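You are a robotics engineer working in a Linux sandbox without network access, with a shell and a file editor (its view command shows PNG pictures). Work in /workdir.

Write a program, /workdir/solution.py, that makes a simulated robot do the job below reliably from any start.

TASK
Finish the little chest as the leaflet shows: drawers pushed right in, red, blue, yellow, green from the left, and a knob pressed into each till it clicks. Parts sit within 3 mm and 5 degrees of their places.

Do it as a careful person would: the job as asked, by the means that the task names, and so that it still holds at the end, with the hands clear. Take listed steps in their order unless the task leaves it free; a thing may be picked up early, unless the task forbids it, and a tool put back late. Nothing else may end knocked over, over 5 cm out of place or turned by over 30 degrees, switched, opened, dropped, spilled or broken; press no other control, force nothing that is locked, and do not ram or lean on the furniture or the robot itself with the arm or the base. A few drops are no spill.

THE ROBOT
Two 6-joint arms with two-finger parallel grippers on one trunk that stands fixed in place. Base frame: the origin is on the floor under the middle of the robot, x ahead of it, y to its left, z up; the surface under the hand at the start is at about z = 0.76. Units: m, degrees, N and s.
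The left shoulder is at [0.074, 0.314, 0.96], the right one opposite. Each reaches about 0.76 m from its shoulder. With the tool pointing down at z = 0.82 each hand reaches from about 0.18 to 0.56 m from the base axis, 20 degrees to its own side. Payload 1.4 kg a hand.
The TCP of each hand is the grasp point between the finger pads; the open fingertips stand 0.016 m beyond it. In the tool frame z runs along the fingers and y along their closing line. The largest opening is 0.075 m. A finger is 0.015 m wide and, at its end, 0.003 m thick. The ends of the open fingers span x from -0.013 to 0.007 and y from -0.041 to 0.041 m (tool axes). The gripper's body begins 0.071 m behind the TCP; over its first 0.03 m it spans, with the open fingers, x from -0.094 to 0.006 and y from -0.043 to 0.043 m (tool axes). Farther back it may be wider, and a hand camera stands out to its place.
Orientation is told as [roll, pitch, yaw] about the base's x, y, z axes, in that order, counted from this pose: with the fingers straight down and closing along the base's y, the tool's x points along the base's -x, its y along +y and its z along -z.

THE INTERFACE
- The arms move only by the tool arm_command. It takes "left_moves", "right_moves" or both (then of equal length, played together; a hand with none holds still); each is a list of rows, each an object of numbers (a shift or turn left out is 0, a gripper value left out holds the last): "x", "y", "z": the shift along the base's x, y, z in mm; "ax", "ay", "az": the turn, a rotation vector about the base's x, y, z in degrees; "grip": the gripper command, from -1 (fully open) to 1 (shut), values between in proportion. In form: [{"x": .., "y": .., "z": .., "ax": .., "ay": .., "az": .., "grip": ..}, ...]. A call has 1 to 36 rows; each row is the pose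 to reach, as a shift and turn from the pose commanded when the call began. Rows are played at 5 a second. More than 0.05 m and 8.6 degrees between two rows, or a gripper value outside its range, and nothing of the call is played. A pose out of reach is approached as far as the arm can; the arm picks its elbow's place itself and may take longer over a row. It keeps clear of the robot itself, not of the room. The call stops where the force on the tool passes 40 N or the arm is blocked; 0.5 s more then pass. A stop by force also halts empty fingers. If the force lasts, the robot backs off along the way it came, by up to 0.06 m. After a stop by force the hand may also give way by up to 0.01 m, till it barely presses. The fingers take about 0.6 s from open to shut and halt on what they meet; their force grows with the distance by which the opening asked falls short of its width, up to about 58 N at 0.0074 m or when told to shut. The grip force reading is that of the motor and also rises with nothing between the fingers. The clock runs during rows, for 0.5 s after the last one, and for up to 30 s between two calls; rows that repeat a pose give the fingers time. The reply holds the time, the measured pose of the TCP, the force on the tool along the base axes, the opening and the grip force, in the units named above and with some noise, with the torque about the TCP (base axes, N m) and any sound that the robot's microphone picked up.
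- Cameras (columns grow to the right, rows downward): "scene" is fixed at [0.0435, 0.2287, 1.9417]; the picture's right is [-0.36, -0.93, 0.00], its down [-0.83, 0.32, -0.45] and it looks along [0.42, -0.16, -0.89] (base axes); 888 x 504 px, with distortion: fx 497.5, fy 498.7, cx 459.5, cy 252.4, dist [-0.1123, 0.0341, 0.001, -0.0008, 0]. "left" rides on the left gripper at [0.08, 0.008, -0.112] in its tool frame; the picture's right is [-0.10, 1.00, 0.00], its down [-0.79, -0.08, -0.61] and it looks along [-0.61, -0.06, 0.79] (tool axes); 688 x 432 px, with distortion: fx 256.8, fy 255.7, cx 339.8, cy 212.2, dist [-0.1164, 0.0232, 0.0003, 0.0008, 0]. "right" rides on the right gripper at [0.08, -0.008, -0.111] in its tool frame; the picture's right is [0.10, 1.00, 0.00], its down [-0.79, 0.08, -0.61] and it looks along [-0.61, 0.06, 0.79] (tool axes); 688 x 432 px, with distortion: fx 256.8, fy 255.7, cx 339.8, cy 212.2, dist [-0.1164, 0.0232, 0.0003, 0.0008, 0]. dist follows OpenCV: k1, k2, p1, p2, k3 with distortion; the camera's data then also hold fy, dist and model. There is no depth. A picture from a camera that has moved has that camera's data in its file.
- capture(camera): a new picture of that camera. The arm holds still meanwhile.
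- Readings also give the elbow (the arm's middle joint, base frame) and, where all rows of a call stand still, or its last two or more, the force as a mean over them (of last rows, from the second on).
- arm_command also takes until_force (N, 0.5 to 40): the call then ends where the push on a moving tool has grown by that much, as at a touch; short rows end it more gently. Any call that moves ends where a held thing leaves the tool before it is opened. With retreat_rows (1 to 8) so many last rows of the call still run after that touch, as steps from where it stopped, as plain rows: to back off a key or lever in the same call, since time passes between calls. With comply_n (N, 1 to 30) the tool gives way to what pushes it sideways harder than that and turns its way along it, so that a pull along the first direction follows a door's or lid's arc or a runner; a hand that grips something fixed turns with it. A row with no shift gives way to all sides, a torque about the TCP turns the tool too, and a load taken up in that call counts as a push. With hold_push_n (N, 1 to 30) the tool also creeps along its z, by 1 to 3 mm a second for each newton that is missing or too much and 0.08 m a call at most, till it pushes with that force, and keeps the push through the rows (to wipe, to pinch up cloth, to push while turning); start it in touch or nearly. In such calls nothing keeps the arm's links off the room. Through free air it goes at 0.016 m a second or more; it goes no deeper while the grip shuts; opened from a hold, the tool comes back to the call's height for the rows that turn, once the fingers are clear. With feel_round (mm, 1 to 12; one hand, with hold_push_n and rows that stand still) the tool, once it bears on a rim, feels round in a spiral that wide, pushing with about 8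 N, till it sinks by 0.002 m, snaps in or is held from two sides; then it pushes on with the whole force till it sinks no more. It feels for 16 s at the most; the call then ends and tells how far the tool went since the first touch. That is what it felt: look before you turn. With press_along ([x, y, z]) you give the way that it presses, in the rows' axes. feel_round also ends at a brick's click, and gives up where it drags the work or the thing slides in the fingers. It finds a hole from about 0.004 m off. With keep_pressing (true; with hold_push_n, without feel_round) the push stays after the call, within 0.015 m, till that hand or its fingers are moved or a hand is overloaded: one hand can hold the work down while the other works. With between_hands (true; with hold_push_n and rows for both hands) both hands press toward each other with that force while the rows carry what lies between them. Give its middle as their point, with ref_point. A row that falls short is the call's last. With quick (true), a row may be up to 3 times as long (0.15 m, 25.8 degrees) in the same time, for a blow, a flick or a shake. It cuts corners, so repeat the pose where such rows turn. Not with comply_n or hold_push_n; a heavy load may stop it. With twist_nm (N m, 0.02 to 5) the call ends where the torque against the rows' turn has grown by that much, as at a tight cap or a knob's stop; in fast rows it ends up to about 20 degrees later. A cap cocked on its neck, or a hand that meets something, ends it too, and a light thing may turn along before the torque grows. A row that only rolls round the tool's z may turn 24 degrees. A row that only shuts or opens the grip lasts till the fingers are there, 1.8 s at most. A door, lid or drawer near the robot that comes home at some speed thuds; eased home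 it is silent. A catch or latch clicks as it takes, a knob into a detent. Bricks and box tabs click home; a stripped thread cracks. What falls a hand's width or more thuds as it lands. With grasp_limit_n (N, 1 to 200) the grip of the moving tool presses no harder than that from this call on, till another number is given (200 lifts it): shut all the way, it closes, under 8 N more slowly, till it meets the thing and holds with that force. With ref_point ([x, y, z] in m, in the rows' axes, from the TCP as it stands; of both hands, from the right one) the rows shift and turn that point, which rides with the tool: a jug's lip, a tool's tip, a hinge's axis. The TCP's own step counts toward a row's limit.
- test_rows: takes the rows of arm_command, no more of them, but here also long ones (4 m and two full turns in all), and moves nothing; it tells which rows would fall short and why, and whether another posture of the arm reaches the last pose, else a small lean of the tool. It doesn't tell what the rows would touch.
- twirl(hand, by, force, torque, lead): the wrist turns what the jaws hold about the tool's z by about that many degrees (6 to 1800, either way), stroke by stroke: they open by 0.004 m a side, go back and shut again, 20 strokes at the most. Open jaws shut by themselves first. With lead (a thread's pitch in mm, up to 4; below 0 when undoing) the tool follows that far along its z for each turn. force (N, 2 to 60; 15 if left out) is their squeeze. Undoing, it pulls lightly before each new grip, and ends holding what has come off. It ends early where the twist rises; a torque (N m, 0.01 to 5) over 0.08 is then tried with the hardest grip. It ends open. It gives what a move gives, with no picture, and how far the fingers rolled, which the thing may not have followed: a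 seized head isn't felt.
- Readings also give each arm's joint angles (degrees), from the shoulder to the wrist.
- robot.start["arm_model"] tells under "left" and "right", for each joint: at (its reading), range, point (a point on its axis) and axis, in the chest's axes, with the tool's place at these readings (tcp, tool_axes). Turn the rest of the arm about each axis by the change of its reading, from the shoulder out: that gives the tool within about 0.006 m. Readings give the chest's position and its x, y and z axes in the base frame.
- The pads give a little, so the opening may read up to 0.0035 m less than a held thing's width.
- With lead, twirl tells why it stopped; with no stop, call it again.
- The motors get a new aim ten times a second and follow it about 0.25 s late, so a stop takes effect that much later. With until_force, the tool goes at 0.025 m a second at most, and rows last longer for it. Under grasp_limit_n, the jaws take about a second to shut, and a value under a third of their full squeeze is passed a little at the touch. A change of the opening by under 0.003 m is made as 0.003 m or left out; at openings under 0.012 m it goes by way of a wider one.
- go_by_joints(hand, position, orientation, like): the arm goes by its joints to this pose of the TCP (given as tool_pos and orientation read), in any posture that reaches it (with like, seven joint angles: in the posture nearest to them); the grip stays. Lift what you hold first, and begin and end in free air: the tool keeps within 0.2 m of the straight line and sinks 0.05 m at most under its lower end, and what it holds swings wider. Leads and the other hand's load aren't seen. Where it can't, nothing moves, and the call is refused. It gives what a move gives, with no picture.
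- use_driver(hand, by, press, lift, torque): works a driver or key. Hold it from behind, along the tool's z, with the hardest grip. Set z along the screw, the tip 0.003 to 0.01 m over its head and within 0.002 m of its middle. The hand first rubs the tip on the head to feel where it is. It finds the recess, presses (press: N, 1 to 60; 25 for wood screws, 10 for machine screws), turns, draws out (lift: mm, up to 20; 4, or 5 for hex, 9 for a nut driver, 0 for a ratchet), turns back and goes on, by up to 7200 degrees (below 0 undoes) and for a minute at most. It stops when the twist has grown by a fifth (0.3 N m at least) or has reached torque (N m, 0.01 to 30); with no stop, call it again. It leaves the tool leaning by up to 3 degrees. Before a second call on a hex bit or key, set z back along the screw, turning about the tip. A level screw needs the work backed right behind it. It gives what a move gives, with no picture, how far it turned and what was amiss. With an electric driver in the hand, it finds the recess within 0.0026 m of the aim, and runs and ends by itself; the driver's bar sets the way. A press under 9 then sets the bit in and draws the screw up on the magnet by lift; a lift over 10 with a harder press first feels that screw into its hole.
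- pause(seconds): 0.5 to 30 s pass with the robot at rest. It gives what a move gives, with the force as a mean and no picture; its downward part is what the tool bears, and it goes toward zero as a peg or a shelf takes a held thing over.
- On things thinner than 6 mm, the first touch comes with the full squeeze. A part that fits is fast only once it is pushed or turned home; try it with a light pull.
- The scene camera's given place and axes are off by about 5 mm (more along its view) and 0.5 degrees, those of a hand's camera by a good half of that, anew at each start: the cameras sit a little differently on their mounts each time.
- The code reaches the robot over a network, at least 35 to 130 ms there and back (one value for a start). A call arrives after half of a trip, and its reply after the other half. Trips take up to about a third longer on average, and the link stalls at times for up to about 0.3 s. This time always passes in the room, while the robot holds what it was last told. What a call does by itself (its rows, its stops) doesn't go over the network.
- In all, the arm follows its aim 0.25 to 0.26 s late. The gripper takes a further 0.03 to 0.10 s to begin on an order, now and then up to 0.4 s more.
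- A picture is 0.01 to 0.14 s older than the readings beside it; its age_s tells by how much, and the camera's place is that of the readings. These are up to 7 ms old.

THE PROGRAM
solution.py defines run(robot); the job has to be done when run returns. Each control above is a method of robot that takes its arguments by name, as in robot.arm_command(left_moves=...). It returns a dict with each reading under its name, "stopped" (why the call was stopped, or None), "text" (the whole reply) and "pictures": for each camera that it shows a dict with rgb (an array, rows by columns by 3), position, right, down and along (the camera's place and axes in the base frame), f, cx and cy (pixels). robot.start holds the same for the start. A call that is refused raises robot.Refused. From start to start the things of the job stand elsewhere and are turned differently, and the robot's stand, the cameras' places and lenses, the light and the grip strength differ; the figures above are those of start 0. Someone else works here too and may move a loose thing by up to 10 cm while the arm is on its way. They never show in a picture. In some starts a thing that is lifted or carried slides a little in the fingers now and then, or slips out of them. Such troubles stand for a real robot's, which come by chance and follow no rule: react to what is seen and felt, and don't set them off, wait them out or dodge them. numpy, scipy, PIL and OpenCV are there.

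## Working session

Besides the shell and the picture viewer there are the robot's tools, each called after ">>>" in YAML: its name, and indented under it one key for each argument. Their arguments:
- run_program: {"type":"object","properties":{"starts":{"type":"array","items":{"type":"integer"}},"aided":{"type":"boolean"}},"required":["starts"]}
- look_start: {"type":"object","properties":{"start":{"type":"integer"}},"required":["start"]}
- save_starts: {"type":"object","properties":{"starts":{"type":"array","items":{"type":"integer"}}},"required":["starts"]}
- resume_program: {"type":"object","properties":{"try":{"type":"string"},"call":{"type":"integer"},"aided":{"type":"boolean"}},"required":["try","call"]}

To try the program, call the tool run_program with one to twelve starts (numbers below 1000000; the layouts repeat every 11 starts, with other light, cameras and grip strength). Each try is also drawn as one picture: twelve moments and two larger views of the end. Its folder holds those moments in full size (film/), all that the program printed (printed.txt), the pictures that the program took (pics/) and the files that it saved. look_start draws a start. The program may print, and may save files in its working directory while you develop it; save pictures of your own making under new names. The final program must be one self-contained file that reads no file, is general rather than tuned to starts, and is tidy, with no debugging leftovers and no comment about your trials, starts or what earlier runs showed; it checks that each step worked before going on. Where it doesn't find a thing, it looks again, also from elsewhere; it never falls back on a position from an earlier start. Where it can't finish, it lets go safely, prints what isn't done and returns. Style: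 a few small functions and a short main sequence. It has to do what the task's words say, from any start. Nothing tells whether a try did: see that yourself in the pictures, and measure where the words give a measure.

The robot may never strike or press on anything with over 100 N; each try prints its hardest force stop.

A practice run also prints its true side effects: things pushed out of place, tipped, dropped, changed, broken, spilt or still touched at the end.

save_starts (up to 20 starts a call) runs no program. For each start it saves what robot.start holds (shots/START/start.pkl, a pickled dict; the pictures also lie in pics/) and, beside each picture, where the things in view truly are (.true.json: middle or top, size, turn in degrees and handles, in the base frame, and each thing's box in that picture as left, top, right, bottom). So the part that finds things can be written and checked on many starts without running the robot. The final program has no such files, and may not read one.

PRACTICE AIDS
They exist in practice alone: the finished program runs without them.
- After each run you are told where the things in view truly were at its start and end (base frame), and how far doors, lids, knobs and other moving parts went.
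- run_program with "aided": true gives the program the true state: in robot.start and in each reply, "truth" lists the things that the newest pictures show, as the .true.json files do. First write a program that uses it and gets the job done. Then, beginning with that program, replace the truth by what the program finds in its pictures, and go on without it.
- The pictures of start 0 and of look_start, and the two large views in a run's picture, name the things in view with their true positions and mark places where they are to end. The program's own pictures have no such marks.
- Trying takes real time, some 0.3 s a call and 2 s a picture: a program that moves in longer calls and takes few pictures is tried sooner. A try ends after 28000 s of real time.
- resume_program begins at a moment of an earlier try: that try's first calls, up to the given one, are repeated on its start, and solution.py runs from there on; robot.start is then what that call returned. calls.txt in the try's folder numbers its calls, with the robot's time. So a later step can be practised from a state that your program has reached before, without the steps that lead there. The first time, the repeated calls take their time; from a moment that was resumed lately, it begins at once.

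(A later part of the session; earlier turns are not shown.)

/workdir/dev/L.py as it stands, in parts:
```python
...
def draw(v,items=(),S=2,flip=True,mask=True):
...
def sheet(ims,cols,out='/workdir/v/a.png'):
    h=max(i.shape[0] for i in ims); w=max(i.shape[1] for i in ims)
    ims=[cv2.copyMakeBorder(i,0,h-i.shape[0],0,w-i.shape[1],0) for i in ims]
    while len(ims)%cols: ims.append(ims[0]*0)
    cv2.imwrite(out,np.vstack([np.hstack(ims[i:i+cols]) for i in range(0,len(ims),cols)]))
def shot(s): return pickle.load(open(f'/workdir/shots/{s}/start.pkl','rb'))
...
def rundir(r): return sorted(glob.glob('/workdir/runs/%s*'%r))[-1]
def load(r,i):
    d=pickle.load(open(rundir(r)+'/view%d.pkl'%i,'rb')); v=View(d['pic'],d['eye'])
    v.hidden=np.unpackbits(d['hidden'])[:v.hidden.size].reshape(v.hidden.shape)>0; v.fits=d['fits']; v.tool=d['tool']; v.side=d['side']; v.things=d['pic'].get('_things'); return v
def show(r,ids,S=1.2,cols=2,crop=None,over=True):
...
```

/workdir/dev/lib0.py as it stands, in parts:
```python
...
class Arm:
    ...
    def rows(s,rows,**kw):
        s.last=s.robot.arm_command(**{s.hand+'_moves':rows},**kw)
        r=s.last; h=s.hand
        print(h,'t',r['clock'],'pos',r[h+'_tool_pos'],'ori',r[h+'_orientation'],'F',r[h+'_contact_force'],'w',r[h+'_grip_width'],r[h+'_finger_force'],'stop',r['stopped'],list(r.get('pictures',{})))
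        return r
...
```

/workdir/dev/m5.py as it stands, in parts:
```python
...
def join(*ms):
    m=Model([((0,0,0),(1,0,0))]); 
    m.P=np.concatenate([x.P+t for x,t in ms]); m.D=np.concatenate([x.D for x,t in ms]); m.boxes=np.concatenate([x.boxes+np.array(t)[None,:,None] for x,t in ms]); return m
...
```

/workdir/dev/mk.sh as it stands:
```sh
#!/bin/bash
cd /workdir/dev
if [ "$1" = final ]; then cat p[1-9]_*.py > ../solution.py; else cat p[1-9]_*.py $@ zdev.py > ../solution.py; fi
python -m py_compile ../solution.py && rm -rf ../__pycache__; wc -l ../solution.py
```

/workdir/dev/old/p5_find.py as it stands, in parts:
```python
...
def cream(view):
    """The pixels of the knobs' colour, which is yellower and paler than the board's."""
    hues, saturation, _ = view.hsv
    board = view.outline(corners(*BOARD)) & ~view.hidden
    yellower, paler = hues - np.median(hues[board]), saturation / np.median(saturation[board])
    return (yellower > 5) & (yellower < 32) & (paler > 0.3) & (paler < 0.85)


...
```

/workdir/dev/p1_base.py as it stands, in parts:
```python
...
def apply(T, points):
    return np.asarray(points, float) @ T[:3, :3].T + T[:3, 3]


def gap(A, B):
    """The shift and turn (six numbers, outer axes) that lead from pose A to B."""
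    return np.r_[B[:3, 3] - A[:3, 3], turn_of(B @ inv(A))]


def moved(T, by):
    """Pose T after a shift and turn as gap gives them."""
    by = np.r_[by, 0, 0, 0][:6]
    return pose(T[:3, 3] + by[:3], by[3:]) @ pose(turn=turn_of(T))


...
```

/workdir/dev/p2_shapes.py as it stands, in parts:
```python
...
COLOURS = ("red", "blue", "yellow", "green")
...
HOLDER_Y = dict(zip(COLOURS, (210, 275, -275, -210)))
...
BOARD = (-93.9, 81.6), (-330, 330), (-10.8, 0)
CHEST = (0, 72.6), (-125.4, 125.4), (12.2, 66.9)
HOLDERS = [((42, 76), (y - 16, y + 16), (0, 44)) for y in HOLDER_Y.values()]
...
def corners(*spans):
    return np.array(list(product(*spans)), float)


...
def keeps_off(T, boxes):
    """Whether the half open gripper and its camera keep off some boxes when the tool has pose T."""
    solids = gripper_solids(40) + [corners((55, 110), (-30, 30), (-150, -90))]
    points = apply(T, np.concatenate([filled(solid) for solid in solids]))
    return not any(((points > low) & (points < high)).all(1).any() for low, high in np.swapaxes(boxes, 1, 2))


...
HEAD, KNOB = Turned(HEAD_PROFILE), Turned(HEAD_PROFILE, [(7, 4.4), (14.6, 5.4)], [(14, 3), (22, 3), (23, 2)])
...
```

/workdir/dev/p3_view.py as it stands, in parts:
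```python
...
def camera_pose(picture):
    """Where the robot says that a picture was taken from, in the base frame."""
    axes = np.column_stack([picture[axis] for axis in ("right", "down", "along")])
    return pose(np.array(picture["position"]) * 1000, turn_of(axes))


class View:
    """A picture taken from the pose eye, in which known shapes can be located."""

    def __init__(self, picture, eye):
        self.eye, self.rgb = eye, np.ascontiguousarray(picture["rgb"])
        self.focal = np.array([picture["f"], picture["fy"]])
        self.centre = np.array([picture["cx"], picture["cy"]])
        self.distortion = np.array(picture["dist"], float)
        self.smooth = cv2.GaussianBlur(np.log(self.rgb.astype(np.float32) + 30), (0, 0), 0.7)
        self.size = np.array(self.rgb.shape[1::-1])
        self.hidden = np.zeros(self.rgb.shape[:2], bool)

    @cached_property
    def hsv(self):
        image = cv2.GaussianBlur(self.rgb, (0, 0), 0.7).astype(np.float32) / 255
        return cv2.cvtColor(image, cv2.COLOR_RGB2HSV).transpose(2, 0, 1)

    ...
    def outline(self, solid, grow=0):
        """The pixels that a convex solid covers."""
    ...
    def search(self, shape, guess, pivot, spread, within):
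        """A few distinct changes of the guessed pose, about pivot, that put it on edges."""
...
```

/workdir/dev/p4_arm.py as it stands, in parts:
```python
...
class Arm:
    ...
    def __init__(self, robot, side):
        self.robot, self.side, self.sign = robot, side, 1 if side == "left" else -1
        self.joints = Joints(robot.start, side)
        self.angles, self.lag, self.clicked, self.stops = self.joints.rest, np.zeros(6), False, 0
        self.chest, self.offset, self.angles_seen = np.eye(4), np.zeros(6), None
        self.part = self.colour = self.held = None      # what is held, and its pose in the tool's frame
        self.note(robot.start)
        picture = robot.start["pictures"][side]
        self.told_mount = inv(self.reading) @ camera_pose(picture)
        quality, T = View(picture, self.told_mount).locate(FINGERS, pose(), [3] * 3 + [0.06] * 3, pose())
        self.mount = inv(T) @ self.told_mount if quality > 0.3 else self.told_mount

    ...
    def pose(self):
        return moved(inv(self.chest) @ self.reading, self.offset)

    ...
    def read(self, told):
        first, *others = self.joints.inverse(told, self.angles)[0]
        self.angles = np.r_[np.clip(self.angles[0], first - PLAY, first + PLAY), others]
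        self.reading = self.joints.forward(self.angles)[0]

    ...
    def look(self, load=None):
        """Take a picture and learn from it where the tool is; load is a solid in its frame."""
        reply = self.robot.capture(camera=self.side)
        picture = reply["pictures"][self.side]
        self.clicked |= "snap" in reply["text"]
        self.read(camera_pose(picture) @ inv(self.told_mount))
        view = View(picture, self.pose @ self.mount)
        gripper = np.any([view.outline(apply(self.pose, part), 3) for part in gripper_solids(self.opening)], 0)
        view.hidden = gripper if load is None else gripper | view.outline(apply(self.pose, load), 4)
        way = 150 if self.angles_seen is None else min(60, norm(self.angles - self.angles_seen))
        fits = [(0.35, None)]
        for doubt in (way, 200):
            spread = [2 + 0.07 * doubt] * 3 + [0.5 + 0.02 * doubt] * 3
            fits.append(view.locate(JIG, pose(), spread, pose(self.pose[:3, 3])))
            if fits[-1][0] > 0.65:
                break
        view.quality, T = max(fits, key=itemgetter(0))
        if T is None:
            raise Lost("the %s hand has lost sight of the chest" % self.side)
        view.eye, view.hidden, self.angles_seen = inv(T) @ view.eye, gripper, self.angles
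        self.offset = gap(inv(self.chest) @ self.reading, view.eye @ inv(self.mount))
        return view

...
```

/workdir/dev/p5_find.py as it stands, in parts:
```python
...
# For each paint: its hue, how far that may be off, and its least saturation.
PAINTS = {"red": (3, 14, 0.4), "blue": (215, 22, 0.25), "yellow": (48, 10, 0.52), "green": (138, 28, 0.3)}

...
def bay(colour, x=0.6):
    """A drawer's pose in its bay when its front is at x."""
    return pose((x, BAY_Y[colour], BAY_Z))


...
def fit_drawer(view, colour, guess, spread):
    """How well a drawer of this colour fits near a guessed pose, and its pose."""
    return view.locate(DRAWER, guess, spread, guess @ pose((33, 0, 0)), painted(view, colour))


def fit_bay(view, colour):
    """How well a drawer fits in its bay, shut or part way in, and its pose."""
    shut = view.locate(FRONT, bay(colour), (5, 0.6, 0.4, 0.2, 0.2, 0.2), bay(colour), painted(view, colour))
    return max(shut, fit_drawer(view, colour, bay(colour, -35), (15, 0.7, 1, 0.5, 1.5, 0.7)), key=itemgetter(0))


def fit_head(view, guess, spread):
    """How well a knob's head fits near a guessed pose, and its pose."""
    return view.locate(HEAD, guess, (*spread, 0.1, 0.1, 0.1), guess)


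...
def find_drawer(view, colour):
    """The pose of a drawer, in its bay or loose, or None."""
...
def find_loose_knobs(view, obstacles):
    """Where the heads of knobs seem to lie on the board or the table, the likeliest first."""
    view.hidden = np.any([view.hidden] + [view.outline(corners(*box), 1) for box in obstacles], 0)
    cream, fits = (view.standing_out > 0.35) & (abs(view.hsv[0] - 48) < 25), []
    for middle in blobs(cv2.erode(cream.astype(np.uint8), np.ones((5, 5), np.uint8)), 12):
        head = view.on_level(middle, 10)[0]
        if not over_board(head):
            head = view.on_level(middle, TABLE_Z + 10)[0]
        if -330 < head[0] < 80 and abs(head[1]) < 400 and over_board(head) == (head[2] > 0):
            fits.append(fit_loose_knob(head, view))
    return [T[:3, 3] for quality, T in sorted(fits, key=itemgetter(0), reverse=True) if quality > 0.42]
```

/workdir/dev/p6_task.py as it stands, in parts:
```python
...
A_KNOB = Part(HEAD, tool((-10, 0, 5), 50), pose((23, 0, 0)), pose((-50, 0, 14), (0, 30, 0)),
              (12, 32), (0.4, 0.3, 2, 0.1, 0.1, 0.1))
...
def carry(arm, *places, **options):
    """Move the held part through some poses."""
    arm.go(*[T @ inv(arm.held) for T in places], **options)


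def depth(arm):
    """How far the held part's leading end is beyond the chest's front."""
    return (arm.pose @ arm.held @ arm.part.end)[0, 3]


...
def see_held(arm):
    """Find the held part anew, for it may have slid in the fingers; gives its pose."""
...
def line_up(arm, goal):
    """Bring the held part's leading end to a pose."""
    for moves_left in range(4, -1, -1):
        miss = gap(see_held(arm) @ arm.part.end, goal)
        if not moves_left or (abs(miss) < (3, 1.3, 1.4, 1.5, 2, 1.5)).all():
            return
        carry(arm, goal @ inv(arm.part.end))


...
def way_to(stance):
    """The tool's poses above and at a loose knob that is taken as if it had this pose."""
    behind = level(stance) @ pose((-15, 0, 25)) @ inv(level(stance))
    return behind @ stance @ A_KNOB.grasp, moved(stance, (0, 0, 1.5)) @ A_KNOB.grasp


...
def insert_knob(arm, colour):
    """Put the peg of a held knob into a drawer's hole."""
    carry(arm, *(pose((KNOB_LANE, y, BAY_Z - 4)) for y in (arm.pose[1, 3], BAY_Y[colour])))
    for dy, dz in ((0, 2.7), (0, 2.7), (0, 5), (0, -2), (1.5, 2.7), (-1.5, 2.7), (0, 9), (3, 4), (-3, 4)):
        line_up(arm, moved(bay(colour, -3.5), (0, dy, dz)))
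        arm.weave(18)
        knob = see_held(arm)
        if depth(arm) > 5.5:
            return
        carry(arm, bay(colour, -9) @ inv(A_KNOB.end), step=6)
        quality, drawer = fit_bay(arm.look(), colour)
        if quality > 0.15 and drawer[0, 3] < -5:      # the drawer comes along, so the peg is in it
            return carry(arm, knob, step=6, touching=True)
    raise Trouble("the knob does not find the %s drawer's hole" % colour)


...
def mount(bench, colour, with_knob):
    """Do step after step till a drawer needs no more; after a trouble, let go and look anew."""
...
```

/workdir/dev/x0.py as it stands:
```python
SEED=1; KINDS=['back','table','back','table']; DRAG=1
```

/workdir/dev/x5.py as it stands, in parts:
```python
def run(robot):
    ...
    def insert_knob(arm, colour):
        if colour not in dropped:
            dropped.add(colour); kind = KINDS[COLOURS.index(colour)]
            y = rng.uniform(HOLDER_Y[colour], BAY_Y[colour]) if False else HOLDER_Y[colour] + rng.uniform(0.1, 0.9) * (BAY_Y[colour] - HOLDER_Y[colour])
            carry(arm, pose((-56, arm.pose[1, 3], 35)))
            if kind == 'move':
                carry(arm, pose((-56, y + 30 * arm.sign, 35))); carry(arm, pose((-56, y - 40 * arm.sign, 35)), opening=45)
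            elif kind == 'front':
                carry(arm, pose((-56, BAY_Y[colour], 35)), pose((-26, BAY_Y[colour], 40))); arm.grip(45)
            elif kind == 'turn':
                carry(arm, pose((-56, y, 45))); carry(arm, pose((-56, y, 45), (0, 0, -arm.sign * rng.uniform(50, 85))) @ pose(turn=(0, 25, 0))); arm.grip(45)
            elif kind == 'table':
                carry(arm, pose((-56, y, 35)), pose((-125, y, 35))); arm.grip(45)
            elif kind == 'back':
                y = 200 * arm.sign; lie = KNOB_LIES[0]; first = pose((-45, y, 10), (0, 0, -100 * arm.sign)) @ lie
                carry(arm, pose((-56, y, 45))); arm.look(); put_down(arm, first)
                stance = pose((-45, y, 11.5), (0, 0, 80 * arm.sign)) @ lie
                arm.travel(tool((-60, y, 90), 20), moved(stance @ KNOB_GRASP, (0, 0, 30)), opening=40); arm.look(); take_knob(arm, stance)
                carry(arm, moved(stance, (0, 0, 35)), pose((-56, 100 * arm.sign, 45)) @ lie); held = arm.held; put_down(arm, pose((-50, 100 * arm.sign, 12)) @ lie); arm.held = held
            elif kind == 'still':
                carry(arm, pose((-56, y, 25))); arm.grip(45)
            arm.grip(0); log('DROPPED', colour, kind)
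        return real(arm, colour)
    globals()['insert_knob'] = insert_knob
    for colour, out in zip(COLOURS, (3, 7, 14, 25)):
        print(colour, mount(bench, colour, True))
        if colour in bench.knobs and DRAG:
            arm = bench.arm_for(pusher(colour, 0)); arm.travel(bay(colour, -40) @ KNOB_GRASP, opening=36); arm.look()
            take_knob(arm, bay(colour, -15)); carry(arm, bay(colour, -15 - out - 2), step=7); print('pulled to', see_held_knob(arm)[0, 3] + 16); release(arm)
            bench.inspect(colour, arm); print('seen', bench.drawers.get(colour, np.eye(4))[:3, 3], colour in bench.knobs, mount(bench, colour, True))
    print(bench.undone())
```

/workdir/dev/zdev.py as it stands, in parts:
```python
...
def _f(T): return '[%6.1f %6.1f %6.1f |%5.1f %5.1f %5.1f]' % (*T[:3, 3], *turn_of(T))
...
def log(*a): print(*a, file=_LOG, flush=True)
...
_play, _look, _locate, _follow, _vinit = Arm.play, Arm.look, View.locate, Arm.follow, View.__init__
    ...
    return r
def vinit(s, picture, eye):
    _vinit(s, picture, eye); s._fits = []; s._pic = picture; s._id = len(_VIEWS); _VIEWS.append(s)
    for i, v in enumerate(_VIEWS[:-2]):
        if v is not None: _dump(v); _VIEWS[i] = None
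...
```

```bash
cd /workdir/dev; cat > b2.py <<'E'
from L import *
out=pickle.load(open('b1.pkl','rb')); rows=[]; 
def wb(rgb,kind):
    im=cv2.GaussianBlur(rgb,(0,0),0.7).astype(np.float32)/255
    if kind=='raw': return im
    px=im[::4,::4].reshape(-1,3)
    if kind=='grey': ref=px.mean(0)
    if kind=='bright':
        px=px[px.max(1)<0.98]; m=px.min(1); ref=px[m>np.percentile(m,70)].mean(0)
    return im*(ref.mean()/ref)
for (s,side),d in out.items():
    pic=shot(s)['pictures'][side]; v=View(pic,d['eye']); v.hidden=np.unpackbits(d['hidden'])[:v.hidden.size].reshape(v.hidden.shape)>0
    H={k:cv2.cvtColor(np.float32(wb(v.rgb,k)),cv2.COLOR_RGB2HSV) for k in('raw','grey','bright')}
    for c,y in zip(COLOURS,(-200,-285,200,285)):
        T=pose((-74,y,21))
        if norm(T[:3,3]-v.eye[:3,3])>400: continue
        q,T=fit_drawer(v,c,T,(4,4,1.5,.7,.7,3))
        m=v.outline(apply(T,corners((0,),(-23,23),(-17,17))))&~v.hidden
        if m.sum()>60 and q>0.3:
            rows.append((s,side,c,q,{k:np.median(np.c_[(h[m][:,0]-PAINTS[c][0]+180)%360-180+PAINTS[c][0],h[m][:,1:]],0) for k,h in H.items()}))
    m=v.outline(corners((-90,-10),(-150,150),(0,)))&~v.hidden
    if m.sum()>100: rows.append((s,side,'board',1,{k:np.median(h[m],0) for k,h in H.items()}))
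pickle.dump(rows,open('b2.pkl','wb'))
np.set_printoptions(precision=2)
for c in COLOURS+('board',):
    R=[r for r in rows if r[2]==c]; print(c,len(R),'q',np.percentile([r[3] for r in R],[0,10,50]))
    for k in('raw','grey','bright'):
        A=np.array([r[4][k] for r in R]); print('   ',k.ljust(6),'hue',np.percentile(A[:,0],[0,5,50,95,100]).round(),'sat',np.percentile(A[:,1],[0,5,50,95,100]),'val',np.percentile(A[:,2],[0,50]))
print(sorted([(round(float(r[4]['raw'][1]),2),r[0],r[1]) for r in rows if r[2]=='blue'])[:8])
E
time python b2.py
```

```text
red 56 q [0.57 0.77 0.86]
    raw    hue [ 5.  6.  8. 10. 10.] sat [0.57 0.59 0.65 0.7  0.72] val [0.27 0.43]
    grey   hue [3. 3. 4. 5. 6.] sat [0.54 0.56 0.61 0.65 0.67] val [0.27 0.42]
    bright hue [4. 4. 5. 6. 7.] sat [0.57 0.6  0.65 0.68 0.7 ] val [0.29 0.44]
blue 52 q [0.62 0.74 0.86]
    raw    hue [204. 207. 209. 212. 214.] sat [0.36 0.39 0.45 0.52 0.53] val [0.24 0.36]
    grey   hue [215. 215. 216. 217. 217.] sat [0.46 0.48 0.5  0.54 0.55] val [0.25 0.38]
    bright hue [214. 215. 216. 217. 218.] sat [0.42 0.43 0.45 0.51 0.51] val [0.24 0.36]
yellow 52 q [0.31 0.56 0.81]
    raw    hue [39. 42. 46. 51. 55.] sat [0.62 0.65 0.69 0.74 0.76] val [0.33 0.43]
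    grey   hue [35. 41. 43. 44. 45.] sat [0.61 0.64 0.67 0.69 0.7 ] val [0.32 0.42]
    bright hue [34. 40. 42. 43. 45.] sat [0.64 0.67 0.69 0.71 0.72] val [0.33 0.43]
green 53 q [0.47 0.58 0.83]
    raw    hue [113. 122. 131. 141. 147.] sat [0.41 0.41 0.45 0.5  0.53] val [0.26 0.35]
    grey   hue [138. 140. 142. 144. 146.] sat [0.38 0.39 0.43 0.46 0.46] val [0.25 0.33]
    bright hue [130. 132. 135. 139. 140.] sat [0.37 0.38 0.41 0.45 0.46] val [0.25 0.33]
board 120 q [1. 1. 1.]
    raw    hue [26. 27. 30. 33. 36.] sat [0.33 0.35 0.44 0.51 0.55] val [0.37 0.52]
    grey   hue [18. 20. 23. 24. 24.] sat [0.28 0.3  0.39 0.45 0.47] val [0.37 0.52]
    bright hue [19. 19. 23. 24. 26.] sat [0.33 0.36 0.43 0.48 0.5 ] val [0.38 0.54]
[(0.36, 7, 'right'), (0.39, 128, 'right'), (0.39, 130, 'right'), (0.39, 134, 'right'), (0.4, 2, 'right'), (0.4, 4, 'right'), (0.4, 19, 'right'), (0.4, 131, 'right')]
real	1m5.136s
user	1m4.412s
sys	0m1.369s
```

```bash
cd /workdir/dev; cat > b3.py <<'E'
from L import *
import re
np.set_printoptions(precision=2)
rows=[]
for r in ['015_start5','016_start10','016_start12','016_start14','016_start4','016_start6','016_start8','023']:
    st=pickle.load(open(rundir(r)+'/start.pkl','rb')); tint={s:st['pictures'][s]['rgb'].mean((0,1)) for s in('left','right')}
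    ids=[int(re.search(r'view(\d+)',l).group(1)) for l in open(rundir(r)+'/log.txt') if re.search(r' view\d',l)]
    for i in ids[len(ids)*3//5::3]:
        try: v=load(r,i)
        except Exception: continue
        t=tint[v.side]/tint[v.side].mean(); im=cv2.GaussianBlur(v.rgb,(0,0),0.7).astype(np.float32)/255
        H={'raw':cv2.cvtColor(im,cv2.COLOR_RGB2HSV),'wb':cv2.cvtColor(np.float32(im/t),cv2.COLOR_RGB2HSV)}
        zones={c:(apply(bay(c),corners((0,),(-25,25),(-19,19))),c) for c in COLOURS}
        zones['rail']=(corners((0,),(-120,120),(13,17)),None); zones['top']=(corners((5,65),(-120,120),(66.9,)),None); zones['board']=(corners((-90,-10),(-150,150),(0,)),None)
        for n,(Z,c) in zones.items():
            m=v.outline(Z)&~v.hidden
            if c: m&=~v.outline(apply(bay(c,-16),HEAD.solid[::40]),2)
            if m.sum()>400:
                h0=PAINTS[c][0] if c else 100
                rows.append((r,n,{k:np.percentile(np.c_[(h[m][:,0]-h0+180)%360-180+h0,h[m][:,1:]],[25,50,75],axis=0) for k,h in H.items()}))
for c in COLOURS+('rail','top','board'):
    R=[r for r in rows if r[1]==c]; print(c,len(R))
    for k in('raw','wb'):
        A=np.array([r[2][k] for r in R]); print('   ',k.ljust(4),'hue',np.percentile(A[:,1,0],[0,5,50,95,100]).round(),'sat',np.percentile(A[:,1,1],[0,5,50,95,100]),'sat q25 min',A[:,0,1].min().round(2),'q75 max',A[:,2,1].max().round(2))
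E
time python b3.py
```

```text
red 60
    raw  hue [ 6.  6.  7.  9. 13.] sat [0.63 0.67 0.69 0.75 0.77] sat q25 min 0.41 q75 max 0.79
    wb   hue [2. 3. 4. 5. 8.] sat [0.63 0.64 0.67 0.72 0.74] sat q25 min 0.41 q75 max 0.77
blue 50
    raw  hue [ 44. 175. 211. 214. 216.] sat [0.34 0.37 0.43 0.47 0.52] sat q25 min 0.26 q75 max 0.53
    wb   hue [217. 218. 219. 220. 222.] sat [0.33 0.39 0.47 0.51 0.52] sat q25 min 0.22 q75 max 0.53
yellow 61
    raw  hue [39. 40. 44. 46. 46.] sat [0.56 0.71 0.74 0.77 0.79] sat q25 min 0.35 q75 max 0.81
    wb   hue [39. 40. 41. 42. 43.] sat [0.53 0.68 0.72 0.74 0.77] sat q25 min 0.3 q75 max 0.79
green 73
    raw  hue [113. 120. 130. 136. 137.] sat [0.4  0.4  0.45 0.48 0.49] sat q25 min 0.36 q75 max 0.5
    wb   hue [130. 132. 138. 143. 144.] sat [0.39 0.41 0.42 0.45 0.46] sat q25 min 0.31 q75 max 0.47
rail 68
    raw  hue [28. 29. 35. 40. 41.] sat [0.2  0.2  0.25 0.33 0.34] sat q25 min 0.18 q75 max 0.38
    wb   hue [13. 14. 17. 21. 22.] sat [0.14 0.15 0.19 0.22 0.23] sat q25 min 0.12 q75 max 0.28
top 86
    raw  hue [ 33.  33.  44.  55. 187.] sat [0.04 0.11 0.2  0.27 0.31] sat q25 min 0.03 q75 max 0.49
    wb   hue [  8.  11.  21.  28. 243.] sat [0.08 0.1  0.13 0.17 0.19] sat q25 min 0.06 q75 max 0.49
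board 78
    raw  hue [27. 28. 31. 33. 34.] sat [0.37 0.39 0.44 0.5  0.53] sat q25 min 0.36 q75 max 0.56
    wb   hue [20. 21. 23. 25. 26.] sat [0.32 0.35 0.39 0.44 0.45] sat q25 min 0.32 q75 max 0.48
real	0m4.004s
user	0m4.035s
sys	0m0.170s
```

```bash
cd /workdir/dev; python - <<'E'
def sub(f,a,b):
    s=open(f).read(); assert s.count(a)==1,(f,a,s.count(a)); open(f,'w').write(s.replace(a,b))
sub('p3_view.py','''    """A picture taken from the pose eye, in which known shapes can be located."""

    def __init__(self, picture, eye):
        self.eye, self.rgb = eye, np.ascontiguousarray(picture["rgb"])
''','''    """A picture taken from the pose eye, in which known shapes can be located."""

    def __init__(self, picture, eye, grey=(128, 128, 128)):
        self.eye, self.rgb = eye, np.ascontiguousarray(picture["rgb"])
        self.tint = np.float32(grey / np.mean(grey))
''')
sub('p3_view.py',".astype(np.float32) / 255\n"," / self.tint / 255\n")
sub('p4_arm.py','''        self.told_mount = inv(self.reading) @ camera_pose(picture)
''','''        self.grey = np.mean(picture["rgb"], (0, 1))
        self.told_mount = inv(self.reading) @ camera_pose(picture)
''')
sub('p4_arm.py',"View(picture, self.pose @ self.mount)","View(picture, self.pose @ self.mount, self.grey)")
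sub('p5_find.py','''PAINTS = {"red": (3, 14, 0.4), "blue": (215, 22, 0.25), "yellow": (48, 10, 0.52), "green": (138, 28, 0.3)}''','''PAINTS = {"red": (2, 13, 0.42), "blue": (218, 24, 0.22), "yellow": (44, 12, 0.5), "green": (140, 28, 0.27)}''')
sub('zdev.py','''def vinit(s, picture, eye):
    _vinit(s, picture, eye);''','''def vinit(s, picture, eye, *a):
    _vinit(s, picture, eye, *a);''')
sub('L.py',"v=View(d['pic'],d['eye'])\n","v=View(d['pic'],d['eye'],grey_of(r,d['side']))\n")
sub('L.py',"def load(r,i):","def grey_of(r,side):\n    if side is None: return (128,128,128)\n    p=rundir(r)+'/start.pkl' if r[:3] not in('017','018','019','020','021','022') else '/workdir/runs/016_start8/start.pkl'\n    return pickle.load(open(p,'rb'))['pictures'][side]['rgb'].mean((0,1))\ndef load(r,i):")
f='p6_task.py'
sub(f,'''    for moves_left in range(4, -1, -1):
        miss = gap(see_held(arm) @ arm.part.end, goal)
        if not moves_left or (abs(miss) < (3, 1.3, 1.4, 1.5, 2, 1.5)).all():
            return
        carry(arm, goal @ inv(arm.part.end))
''','''    for share in (1, 0.8, 0.7, 0.6, 0.8, 0):
        end = see_held(arm) @ arm.part.end
        miss = gap(end, goal)
        if not share or (abs(miss) < (3, 1.3, 1.4, 1.5, 2, 1.5)).all():
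            return
        carry(arm, moved(end, miss * share) @ inv(arm.part.end), step=4)
''')
sub(f,'''        if depth(arm) > 5.5:
            return
''','''        x, y, z = gap(bay(colour, 0), knob @ A_KNOB.end)[:3]
        if x > 4 + np.hypot(y, z) / 2:
            return
''')
E
cat > b4.py <<'E'
from L import *
import re
np.set_printoptions(precision=2)
# knob hues
for r in ('019','021'):
    L=open(rundir(r)+'/log.txt').read().split('\n'); seen=0
    for k,l in enumerate(L):
        if l.startswith('< search_knob') and seen<6:
            n=np.array(re.findall(r'-?\d+\.?\d*',l),float)[:3]; ids=[int(re.search(r'view(\d+)',x).group(1)) for x in L[:k] if re.search(r' view\d',x)][-3:]
            if seen and norm(n-last)<5: continue
            seen+=1; last=n; v=load(r,ids[0]); m=v.outline(apply(pose(n),HEAD.solid[::30]*0.7))
            print(r,ids[0],n,'hue',np.percentile(v.hsv[0][m],[5,50,95]).round(),'sat',np.percentile(v.hsv[1][m],[5,50,95]),[h.round() for h in find_loose_knobs(v,[CHEST]+HOLDERS)])
# surveys
for r in ['015_start5','016_start10','016_start12','016_start14','016_start4','016_start6','016_start8','023']:
    o=''
    for i in (3,4):
        v=load(r,i)
        for c,y in zip(COLOURS,(-200,-285,200,285)):
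            T=find_drawer(v,c)
            if T is not None: o+=' %s%.2f(%.0f,%.0f)'%(c[0],fit_drawer(v,c,T,(4,4,1.5,.7,.7,3))[0],T[0,3]+74,T[1,3]-y)
    print(r,o)
print([round(fit_bay(load('023',i),c)[0],2) for i,c in zip((83,84,85,86),COLOURS)])
E
python b4.py
```

```text
019 13 [-43.3 198.3  10. ] hue [28. 30. 53.] sat [0.09 0.19 0.26] [array([-43., 199.,  10.])]Traceback (most recent call last):
  File "/workdir/dev/b4.py", line 12, in <module>
    print(r,ids[0],n,'hue',np.percentile(v.hsv[0][m],[5,50,95]).round(),'sat',np.percentile(v.hsv[1][m],[5,50,95]),[h.round() for h in find_loose_knobs(v,[CHEST]+HOLDERS)])
                           ~~~~~~~~~~~~~^^^^^^^^^^^^^^^^^^^^^^^
    return _quantile_unchecked(
        a, q, axis, out, overwrite_input, method, keepdims, weights)
    return _ureduce(a,
                    func=_quantile_ureduce_func,
    ...<5 lines>...
                    overwrite_input=overwrite_input,
                    method=method)
    r = func(a, **kwargs)
    result = _quantile(arr,
                       quantiles=q,
    ...<2 lines>...
                       out=out,
                       weights=wgt)
    slices_having_nans = np.isnan(arr[-1, ...])
                                  ~~~^^^^^^^^^
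IndexError: index -1 is out of bounds for axis 0 with size 0
```

```bash
cd /workdir/dev; cat > b5.py <<'E'
from L import *
np.set_printoptions(precision=2)
out=pickle.load(open('b1.pkl','rb')); A=[]
for (s,side),d in out.items():
    pic=shot(s)['pictures'][side]; v=View(pic,d['eye'],pic['rgb'].mean((0,1))); v.hidden=np.unpackbits(d['hidden'])[:v.hidden.size].reshape(v.hidden.shape)>0
    for y in HOLDER_Y.values():
        T=pose((51.3,y,31.6))
        if norm(T[:3,3]-v.eye[:3,3])>330: continue
        q,T=fit_head(v,T,(1,1.5,1)); m=v.outline(apply(T,HEAD.solid[::30]*0.7))&~v.hidden
        if q>0.7 and m.sum()>30: A.append(np.r_[np.percentile(v.hsv[0][m],[20,50,80]),np.percentile(v.hsv[1][m],[20,50,80])])
A=np.array(A); print(len(A)); print(np.percentile(A,[0,5,50,95,100],axis=0))
E
python b5.py; sed -i 's/abs(view.hsv\[0\] - 48) < 25/abs(view.hsv[0] - 35) < 25/' p5_find.py; sed -i 's/^            print(r,ids\[0\]/            if m.any(): print(r,ids[0]/' b4.py; python b4.py
```

```text
49
[[24.93 26.33 28.43  0.13  0.16  0.21]
 [25.33 27.5  28.85  0.14  0.17  0.23]
 [28.83 30.59 32.86  0.17  0.21  0.26]
 [32.83 34.6  36.21  0.2   0.23  0.29]
 [33.66 35.16 38.59  0.21  0.24  0.31]]
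019 13 [-43.3 198.3  10. ] hue [28. 30. 53.] sat [0.09 0.19 0.26] [array([-43., 199.,  10.]), array([-72., 334., -30.])]
019 33 [-83.5   0.5 -30. ] hue [25. 29. 34.] sat [0.2  0.27 0.4 ] [array([-106.,   68.,   10.]), array([-72., 334., -30.])]
019 43 [-20.9  32.8  10. ] hue [25. 28. 32.] sat [0.14 0.2  0.3 ] [array([-20.,  33.,  10.])]
019 62 [ -49.6 -185.1   10. ] hue [27. 33. 35.] sat [0.05 0.19 0.31] [array([ -51., -183.,   10.])]
019 108 [-81.5  21.3 -29.9] hue [ 24.  34. 137.] sat [0.09 0.22 0.33] [array([-128., -112.,  -30.])]
021 16 [-52.2 102.9  10. ] hue [26. 29. 36.] sat [0.12 0.16 0.33] [array([-50., 102.,  10.]), array([-72., 335., -30.])]
021 22 [-42.5 199.7  10. ] hue [27. 29. 34.] sat [0.12 0.2  0.28] [array([-42., 200.,  10.]), array([-73., 334., -30.])]
021 47 [-122.7  199.4  -30. ] hue [30. 37. 49.] sat [0.08 0.14 0.17] [array([-123.,  200.,  -30.])]
015_start5  r0.90(-2,0) y0.96(-1,0) g0.83(-0,0) r0.92(-0,-0) b0.86(1,-1) y0.71(-2,-2)
016_start10  r0.88(-0,-1) y0.95(-1,0) g0.83(-0,0) r0.90(0,-0) b0.79(1,-1) y0.69(0,1)
016_start12  r0.72(-2,6) y0.81(-1,1) g0.67(1,1) r0.91(-0,-0) b0.83(0,-1) y0.85(-2,-1)
016_start14  r0.87(-2,-1) y0.94(-1,0) g0.79(-0,0) r0.89(-0,-0) b0.87(0,-1) y0.82(-2,1)
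016_start4  r0.82(-0,-1) y0.88(-0,1) g0.81(0,1) r0.86(1,-0) b0.84(1,-1) y0.79(-2,-1)
016_start6  r0.87(-0,-1) y0.92(-1,0) g0.83(-0,1) r0.95(-0,-0) b0.86(0,-1) y0.81(-2,-1)
016_start8  r0.88(-0,-1) y0.97(-1,0) g0.84(-0,0) r0.84(0,-0) b0.76(1,-1) y0.67(0,1)
023  r0.86(-2,-1) y0.91(-1,0) g0.76(0,1) r0.82(0,-0) b0.77(1,-1) y0.77(-2,-1)
[np.float64(0.64), np.float64(0.6), np.float64(0.7), np.float64(0.63)]
```

```bash
cd /workdir/dev; sed -i 's/abs(view.hsv\[0\] - 35) < 25/abs(view.hsv[0] - 34) < 20/' p5_find.py; python - <<'E'
from L import *
ims=[]; _f=fit_loose_knob
import L
for r,i in (('019',13),('019',33),('019',108),('021',22)):
    v=load(r,i); got=[]
    def f(*a):
        x=_f(*a); got.append(x); return x
    L.fit_loose_knob=f
    L.find_loose_knobs(v,[CHEST]+HOLDERS); print(r,i,[('%.2f'%q,T[:3,3].round()) for q,T in got])
    ims.append(draw(v,[(KNOB,T) for q,T in got if q>0.3],1.0,mask=False))
sheet(ims,2)
E
```

```text
019 13 [('0.26', array([-84., 228.,  10.])), ('0.88', array([-43., 199.,  10.])), ('0.44', array([-72., 334., -30.]))]
019 33 [('0.27', array([-100.,  234.,   10.])), ('0.44', array([-72., 334., -30.])), ('0.47', array([-106.,   68.,   10.]))]
019 108 [('0.15', array([ -16., -166.,   10.])), ('0.54', array([-128., -112.,  -30.])), ('0.10', array([ -19., -251.,   10.])), ('0.34', array([ -64., -338.,  -30.]))]
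021 22 [('0.81', array([-42., 200.,  10.])), ('0.27', array([-100.,  208.,   10.])), ('0.45', array([-73., 334., -30.])), ('0.26', array([-100.,  243.,   10.]))]
```

View /workdir/v/a.png

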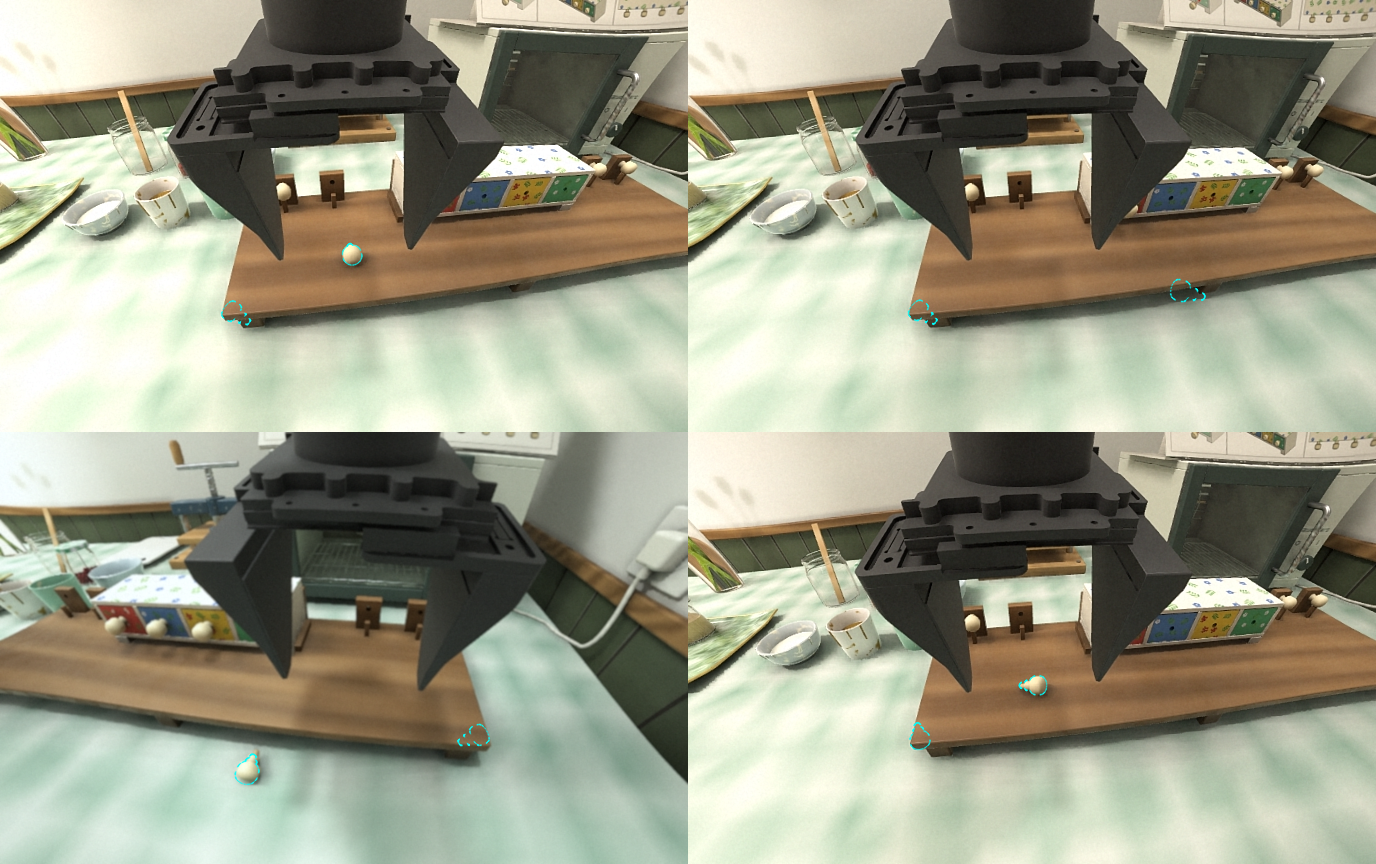

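```bash
cd /workdir/dev; python - <<'E'
def sub(f,a,b):
    s=open(f).read(); assert s.count(a)==1,(f,a,s.count(a)); open(f,'w').write(s.replace(a,b))
sub('p5_find.py','''    cream, fits = (view.standing_out > 0.35) & (abs(view.hsv[0] - 34) < 20), []
''','''    hues, saturation, _ = view.hsv
    cream, fits = (view.standing_out > 0.35) & (abs(hues - 40) < 20) & (saturation < 0.34), []
''')
E
python - <<'E'
from L import *
import L,re
_f=fit_loose_knob
for r in ('019','021'):
    T=open(rundir(r)+'/log.txt').read().split('\n'); ids=[]
    for k,l in enumerate(T):
        m=re.search(r'view(\d+) . q\S+ \[\s*(\S+)\s+(\S+)\s+(\S+)',l)
        if m and float(m.group(4))>112 and float(m.group(2))<-100: ids.append(int(m.group(1)))
    if r=='021': ids=ids[:4]
    for i in ids[:22]:
        v=load(r,i); got=[]
        def f(*a):
            x=_f(*a); got.append(x); return x
        L.fit_loose_knob=f
        L.find_loose_knobs(v,[CHEST]+HOLDERS+[((-24,0),(-110,110),(28,50))]); print(r,i,' '.join('%.2f(%d,%d,%d)'%(q,*T[:3,3]) for q,T in got))
E
```

```text
019 13 0.86(-43,198,9)
019 23 0.38(-63,358,-29)
019 25 
019 33 
019 43 0.69(-21,34,9)
019 62 0.61(-50,-182,10)
019 75 0.20(24,276,10)
019 78 0.30(23,283,9)
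019 83 
019 86 0.17(-58,374,-29)
019 91 0.20(-64,362,-29)
019 98 0.55(-77,330,-30)
019 108 0.54(-128,-111,-30) 0.31(24,276,10)
019 113 0.52(-128,-113,-30) 0.33(24,277,9)
019 124 0.54(-128,-114,-30)
019 135 0.53(-128,-111,-30) 0.28(23,278,9)
019 146 0.53(-123,-112,-29) 0.29(24,276,10)
019 159 0.52(-128,-111,-30) 0.30(23,278,10)
019 172 0.49(-128,-114,-30) 0.31(24,276,10)
019 185 0.52(-128,-114,-30)
019 196 0.52(-128,-114,-30) 0.28(25,277,9)
019 207 0.55(-128,-111,-30) 0.31(26,278,10)
021 16 0.76(-52,103,9)
021 22 0.81(-42,199,9)
021 47 0.70(-122,200,-30)
021 58 0.70(-123,200,-30)
```

```bash
cd /workdir/dev; sed -i 's/KNOB_GRASP/A_KNOB.grasp/g; s/see_held_knob/see_held/g; s/held = arm.held; put_down(arm, pose((-50, 100 \* arm.sign, 12)) @ lie); arm.held = held/put_down(arm, pose((-50, 100 * arm.sign, 12)) @ lie); arm.part = A_KNOB/' x5.py; python - <<'E'
s=open('x5.py').read()
s=s.replace("        print(colour, mount(bench, colour, True))\n","        mount(bench, colour, True); print(colour, 'done')\n")
open('x5.py','w').write(s)
E
echo "SEED=1; KINDS=['move','table','back','table']; DRAG=1" > x0.py; ./mk.sh x0.py x5.py
```

```text
1253 ../solution.py
```

>>> resume_program:
  try: "016_start8"
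  call: 97

```text
start 8: the program ran to its end; ended at 589 s after 201 calls; force stops 0; side effects: none; picture: runs/026_start8/film.png
truly, at the start (base frame, m): red drawer middle [0.418, -0.17, 0.821], turned -90.0 degrees; blue drawer middle [0.418, -0.255, 0.821], turned -90.0 degrees; yellow drawer middle [0.418, 0.23, 0.821], turned -90.0 degrees; green drawer middle [0.418, 0.315, 0.821], turned -90.0 degrees; drawer knob middle [0.518, 0.305, 0.832], turned -90.0 degrees; drawer knob middle [0.518, 0.24, 0.832], turned -90.0 degrees; drawer knob middle [0.518, -0.18, 0.832], turned -90.0 degrees; drawer knob middle [0.518, -0.245, 0.832], turned -90.0 degrees; mixing cup middle [0.582, 0.408, 0.795], turned -90.0 degrees; drying box knob middle [0.644, -0.354, 0.84], turned to -35.0 degrees (shut -35.0, open 35.0); paint cup middle [0.57, 0.5, 0.79], turned -90.0 degrees; drying box door middle [0.651, -0.176, 0.887], turned to 0.0 degrees (shut 0.0, open 110.0); chest work board middle [0.455, 0.03, 0.805], turned -90.0 degrees; small chest middle [0.495, 0.03, 0.834], turned -90.0 degrees; drying box plug middle [0.57, -0.548, 0.92], turned -180.0 degrees; drying box cord middle [0.622, -0.49, 0.791]
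truly, at the end (base frame, m): red drawer middle [0.493, 0.122, 0.839], turned -90.0 degrees; blue drawer middle [0.493, 0.061, 0.839], turned -90.0 degrees; yellow drawer middle [0.493, 0.0, 0.839], turned -90.0 degrees; green drawer middle [0.493, -0.061, 0.839], turned -90.0 degrees; drawer knob middle [0.368, 0.228, 0.768], turned -99.0 degrees; drawer knob middle [0.453, 0.122, 0.839], turned -90.0 degrees; drawer knob middle [0.518, -0.181, 0.832], turned -85.0 degrees; drawer knob middle [0.518, -0.246, 0.832], turned -85.0 degrees; drying box plug middle [0.57, -0.548, 0.92], turned -180.0 degrees; chest work board middle [0.455, 0.03, 0.805], turned -90.0 degrees; small chest middle [0.496, 0.03, 0.834], turned -90.0 degrees; drying box cord middle [0.622, -0.49, 0.791]; drying box knob middle [0.644, -0.354, 0.84], turned to -35.0 degrees (shut -35.0, open 35.0); mixing cup middle [0.582, 0.408, 0.795], turned -90.0 degrees; paint cup middle [0.57, 0.5, 0.79], turned -90.0 degrees; drying box door middle [0.651, -0.176, 0.887], turned to 0.0 degrees (shut 0.0, open 110.0)
truly, parts that move: drying box knob turns from -35 (shut) to 35 (open) degrees: -35 at the start, -35 to -35 on the way, -35 at the end; drying box door turns from 0 (shut) to 110 (open) degrees: 0 at the start, 0 to 0 on the way, 0 at the end
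Trouble: the load has slipped out of the fingers
red done
pulled to -3.1833991874989245
seen [-4.4 92.2 39.3] True None
Trouble: the load has slipped out of the fingers
Trouble: a loose knob cannot be reached
Trouble: a loose knob cannot be reached
Trouble: a loose knob cannot be reached
Trouble: a loose knob cannot be reached
Trouble: a loose knob cannot be reached
Trouble: a loose knob cannot be reached
Trouble: a loose knob cannot be reached
Trouble: a loose knob cannot be reached
Trouble: a loose knob cannot be reached
Trouble: a loose knob cannot be reached
Trouble: a loose knob cannot be reached
Traceback (most recent call last):
  File "solution.py", line 1230, in run
    try: _run(_Robot(robot))
         ~~~~^^^^^^^^^^^^^^^
  File "solution.py", line 1137, in run
    mount(bench, colour, True); print(colour, 'done')
    ~~~~~^^^^^^^^^^^^^^^^^^^^^
  File "solution.py", line 1197, in g
    try: r = f(*a, **k)
             ~^^^^^^^^^
  File "solution.py", line 1077, in mount
    raise Trouble("giving up at the %s drawer" % colour)
<run_path>.Trouble: giving up at the blue drawer
```

```bash
cd /workdir/dev; R=$(ls -d /workdir/runs/026*); awk '/< search_knob/{n++} n==2{print} /! stance_for/{if(n==2)exit}' $R/log.txt | cut -c1-190; python - <<'E'
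from L import *
for x in (-122,-127,-135,-150):
  for yaw in (0,-10,30,90):
    print(x,yaw,[ (p,keeps_off(way_to(pose((x,198,-30),(0,0,yaw))@pose(turn=(0,p,0)))[1],[BOARD])) for p in (0,10,22,40)])
E
```

```text
< search_knob [ -99.7  194.8  -30.0 |-12.6  19.5  65.1]
> stance_for (left, [ -99.7  194.8  -30.0 |-12.6  19.5  65.1], (((0, 72.60), (-125.40, 125.40), (12.20, 66.90)), ((42, 76), (194, 226), (0, 44)), ((42, 76), (259, 291), (0, 44)), ((42, 76), 
! stance_for a loose knob cannot be reached
-122 0 [(0, True), (10, True), (22, True), (40, True)]
-122 -10 [(0, True), (10, True), (22, True), (40, True)]
-122 30 [(0, True), (10, True), (22, False), (40, False)]
-122 90 [(0, False), (10, False), (22, False), (40, True)]
-127 0 [(0, True), (10, True), (22, True), (40, True)]
-127 -10 [(0, True), (10, True), (22, True), (40, True)]
-127 30 [(0, True), (10, True), (22, True), (40, True)]
-127 90 [(0, False), (10, False), (22, False), (40, True)]
-135 0 [(0, True), (10, True), (22, True), (40, True)]
-135 -10 [(0, True), (10, True), (22, True), (40, True)]
-135 30 [(0, True), (10, True), (22, True), (40, True)]
-135 90 [(0, False), (10, True), (22, True), (40, True)]
-150 0 [(0, True), (10, True), (22, True), (40, True)]
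-150 -10 [(0, True), (10, True), (22, True), (40, True)]
-150 30 [(0, True), (10, True), (22, True), (40, True)]
-150 90 [(0, True), (10, True), (22, True), (40, True)]
```

```bash
cd /workdir/dev; echo "SEED=2; KINDS=['turn','back','move','table']; DRAG=1" > x0.py; sed -i 's/pose((-125, y, 35))/pose((-140, y, 35))/' x5.py; ./mk.sh x0.py x5.py
```

```text
1253 ../solution.py
```

>>> resume_program:
  try: "016_start6"
  call: 100

```text
start 6: the program ran to its end; ended at 956 s after 431 calls; force stops 0; side effects: none; picture: runs/027_start6/film.png
truly, at the start (base frame, m): red drawer middle [0.468, -0.22, 0.821], turned -90.0 degrees; blue drawer middle [0.468, -0.305, 0.821], turned -90.0 degrees; yellow drawer middle [0.468, 0.18, 0.821], turned -90.0 degrees; green drawer middle [0.468, 0.265, 0.821], turned -90.0 degrees; drawer knob middle [0.568, 0.255, 0.832], turned -90.0 degrees; drawer knob middle [0.568, 0.19, 0.832], turned -90.0 degrees; drawer knob middle [0.568, -0.23, 0.832], turned -90.0 degrees; drawer knob middle [0.568, -0.295, 0.832], turned -90.0 degrees; mixing cup middle [0.632, 0.358, 0.795], turned -90.0 degrees; paint cup middle [0.62, 0.45, 0.79], turned -90.0 degrees; drying box door middle [0.701, -0.226, 0.887], turned to 0.0 degrees (shut 0.0, open 110.0); chest work board middle [0.505, -0.02, 0.805], turned -90.0 degrees; drying box knob middle [0.694, -0.404, 0.84], turned to -35.0 degrees (shut -35.0, open 35.0); small chest middle [0.545, -0.02, 0.834], turned -90.0 degrees; glue bowl middle [0.62, 0.565, 0.78], turned -90.0 degrees; drying box plug middle [0.62, -0.598, 0.92], turned -180.0 degrees
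truly, at the end (base frame, m): red drawer middle [0.543, 0.072, 0.839], turned -90.0 degrees; blue drawer middle [0.543, 0.011, 0.839], turned -90.0 degrees; yellow drawer middle [0.543, -0.051, 0.839], turned -90.0 degrees; green drawer middle [0.543, -0.112, 0.839], turned -90.0 degrees; drawer knob middle [0.503, 0.011, 0.839], turned -90.0 degrees; drawer knob middle [0.503, 0.072, 0.839], turned 90.0 degrees; drawer knob middle [0.503, -0.112, 0.839], turned -90.0 degrees; drawer knob middle [0.503, -0.051, 0.839], turned -90.0 degrees; chest work board middle [0.505, -0.02, 0.805], turned -90.0 degrees; small chest middle [0.546, -0.02, 0.834], turned -90.0 degrees; paint cup middle [0.62, 0.45, 0.79], turned -90.0 degrees; mixing cup middle [0.632, 0.358, 0.795], turned -90.0 degrees; drying box door middle [0.701, -0.226, 0.887], turned to 0.0 degrees (shut 0.0, open 110.0); glue bowl middle [0.62, 0.565, 0.78], turned -90.0 degrees; bead jar lid middle [0.77, 0.46, 0.847], turned -90.0 degrees; 34 mm flat brush middle [0.378, 0.752, 0.774], turned -155.0 degrees
truly, parts that move: drying box door turns from 0 (shut) to 110 (open) degrees: 0 at the start, 0 to 0 on the way, 0 at the end; drying box knob turns from -35 (shut) to 35 (open) degrees: -35 at the start, -35 to -35 on the way, -35 at the end
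Trouble: the load has slipped out of the fingers
red done
pulled to -4.030894599832084
seen [-3.4 92.1 39.2] True None
Trouble: the load has slipped out of the fingers
Trouble: the fingers missed their aim
blue done
pulled to -6.253469380907468
seen [-6.8 30.8 39.2] True None
Trouble: the load has slipped out of the fingers
yellow done
pulled to -13.403754443347161
seen [-13.9 -30.   39.2] True None
Trouble: the load has slipped out of the fingers
green done
pulled to -24.27846989156798
seen [-26.2 -92.1  38.9] True None
[]
```

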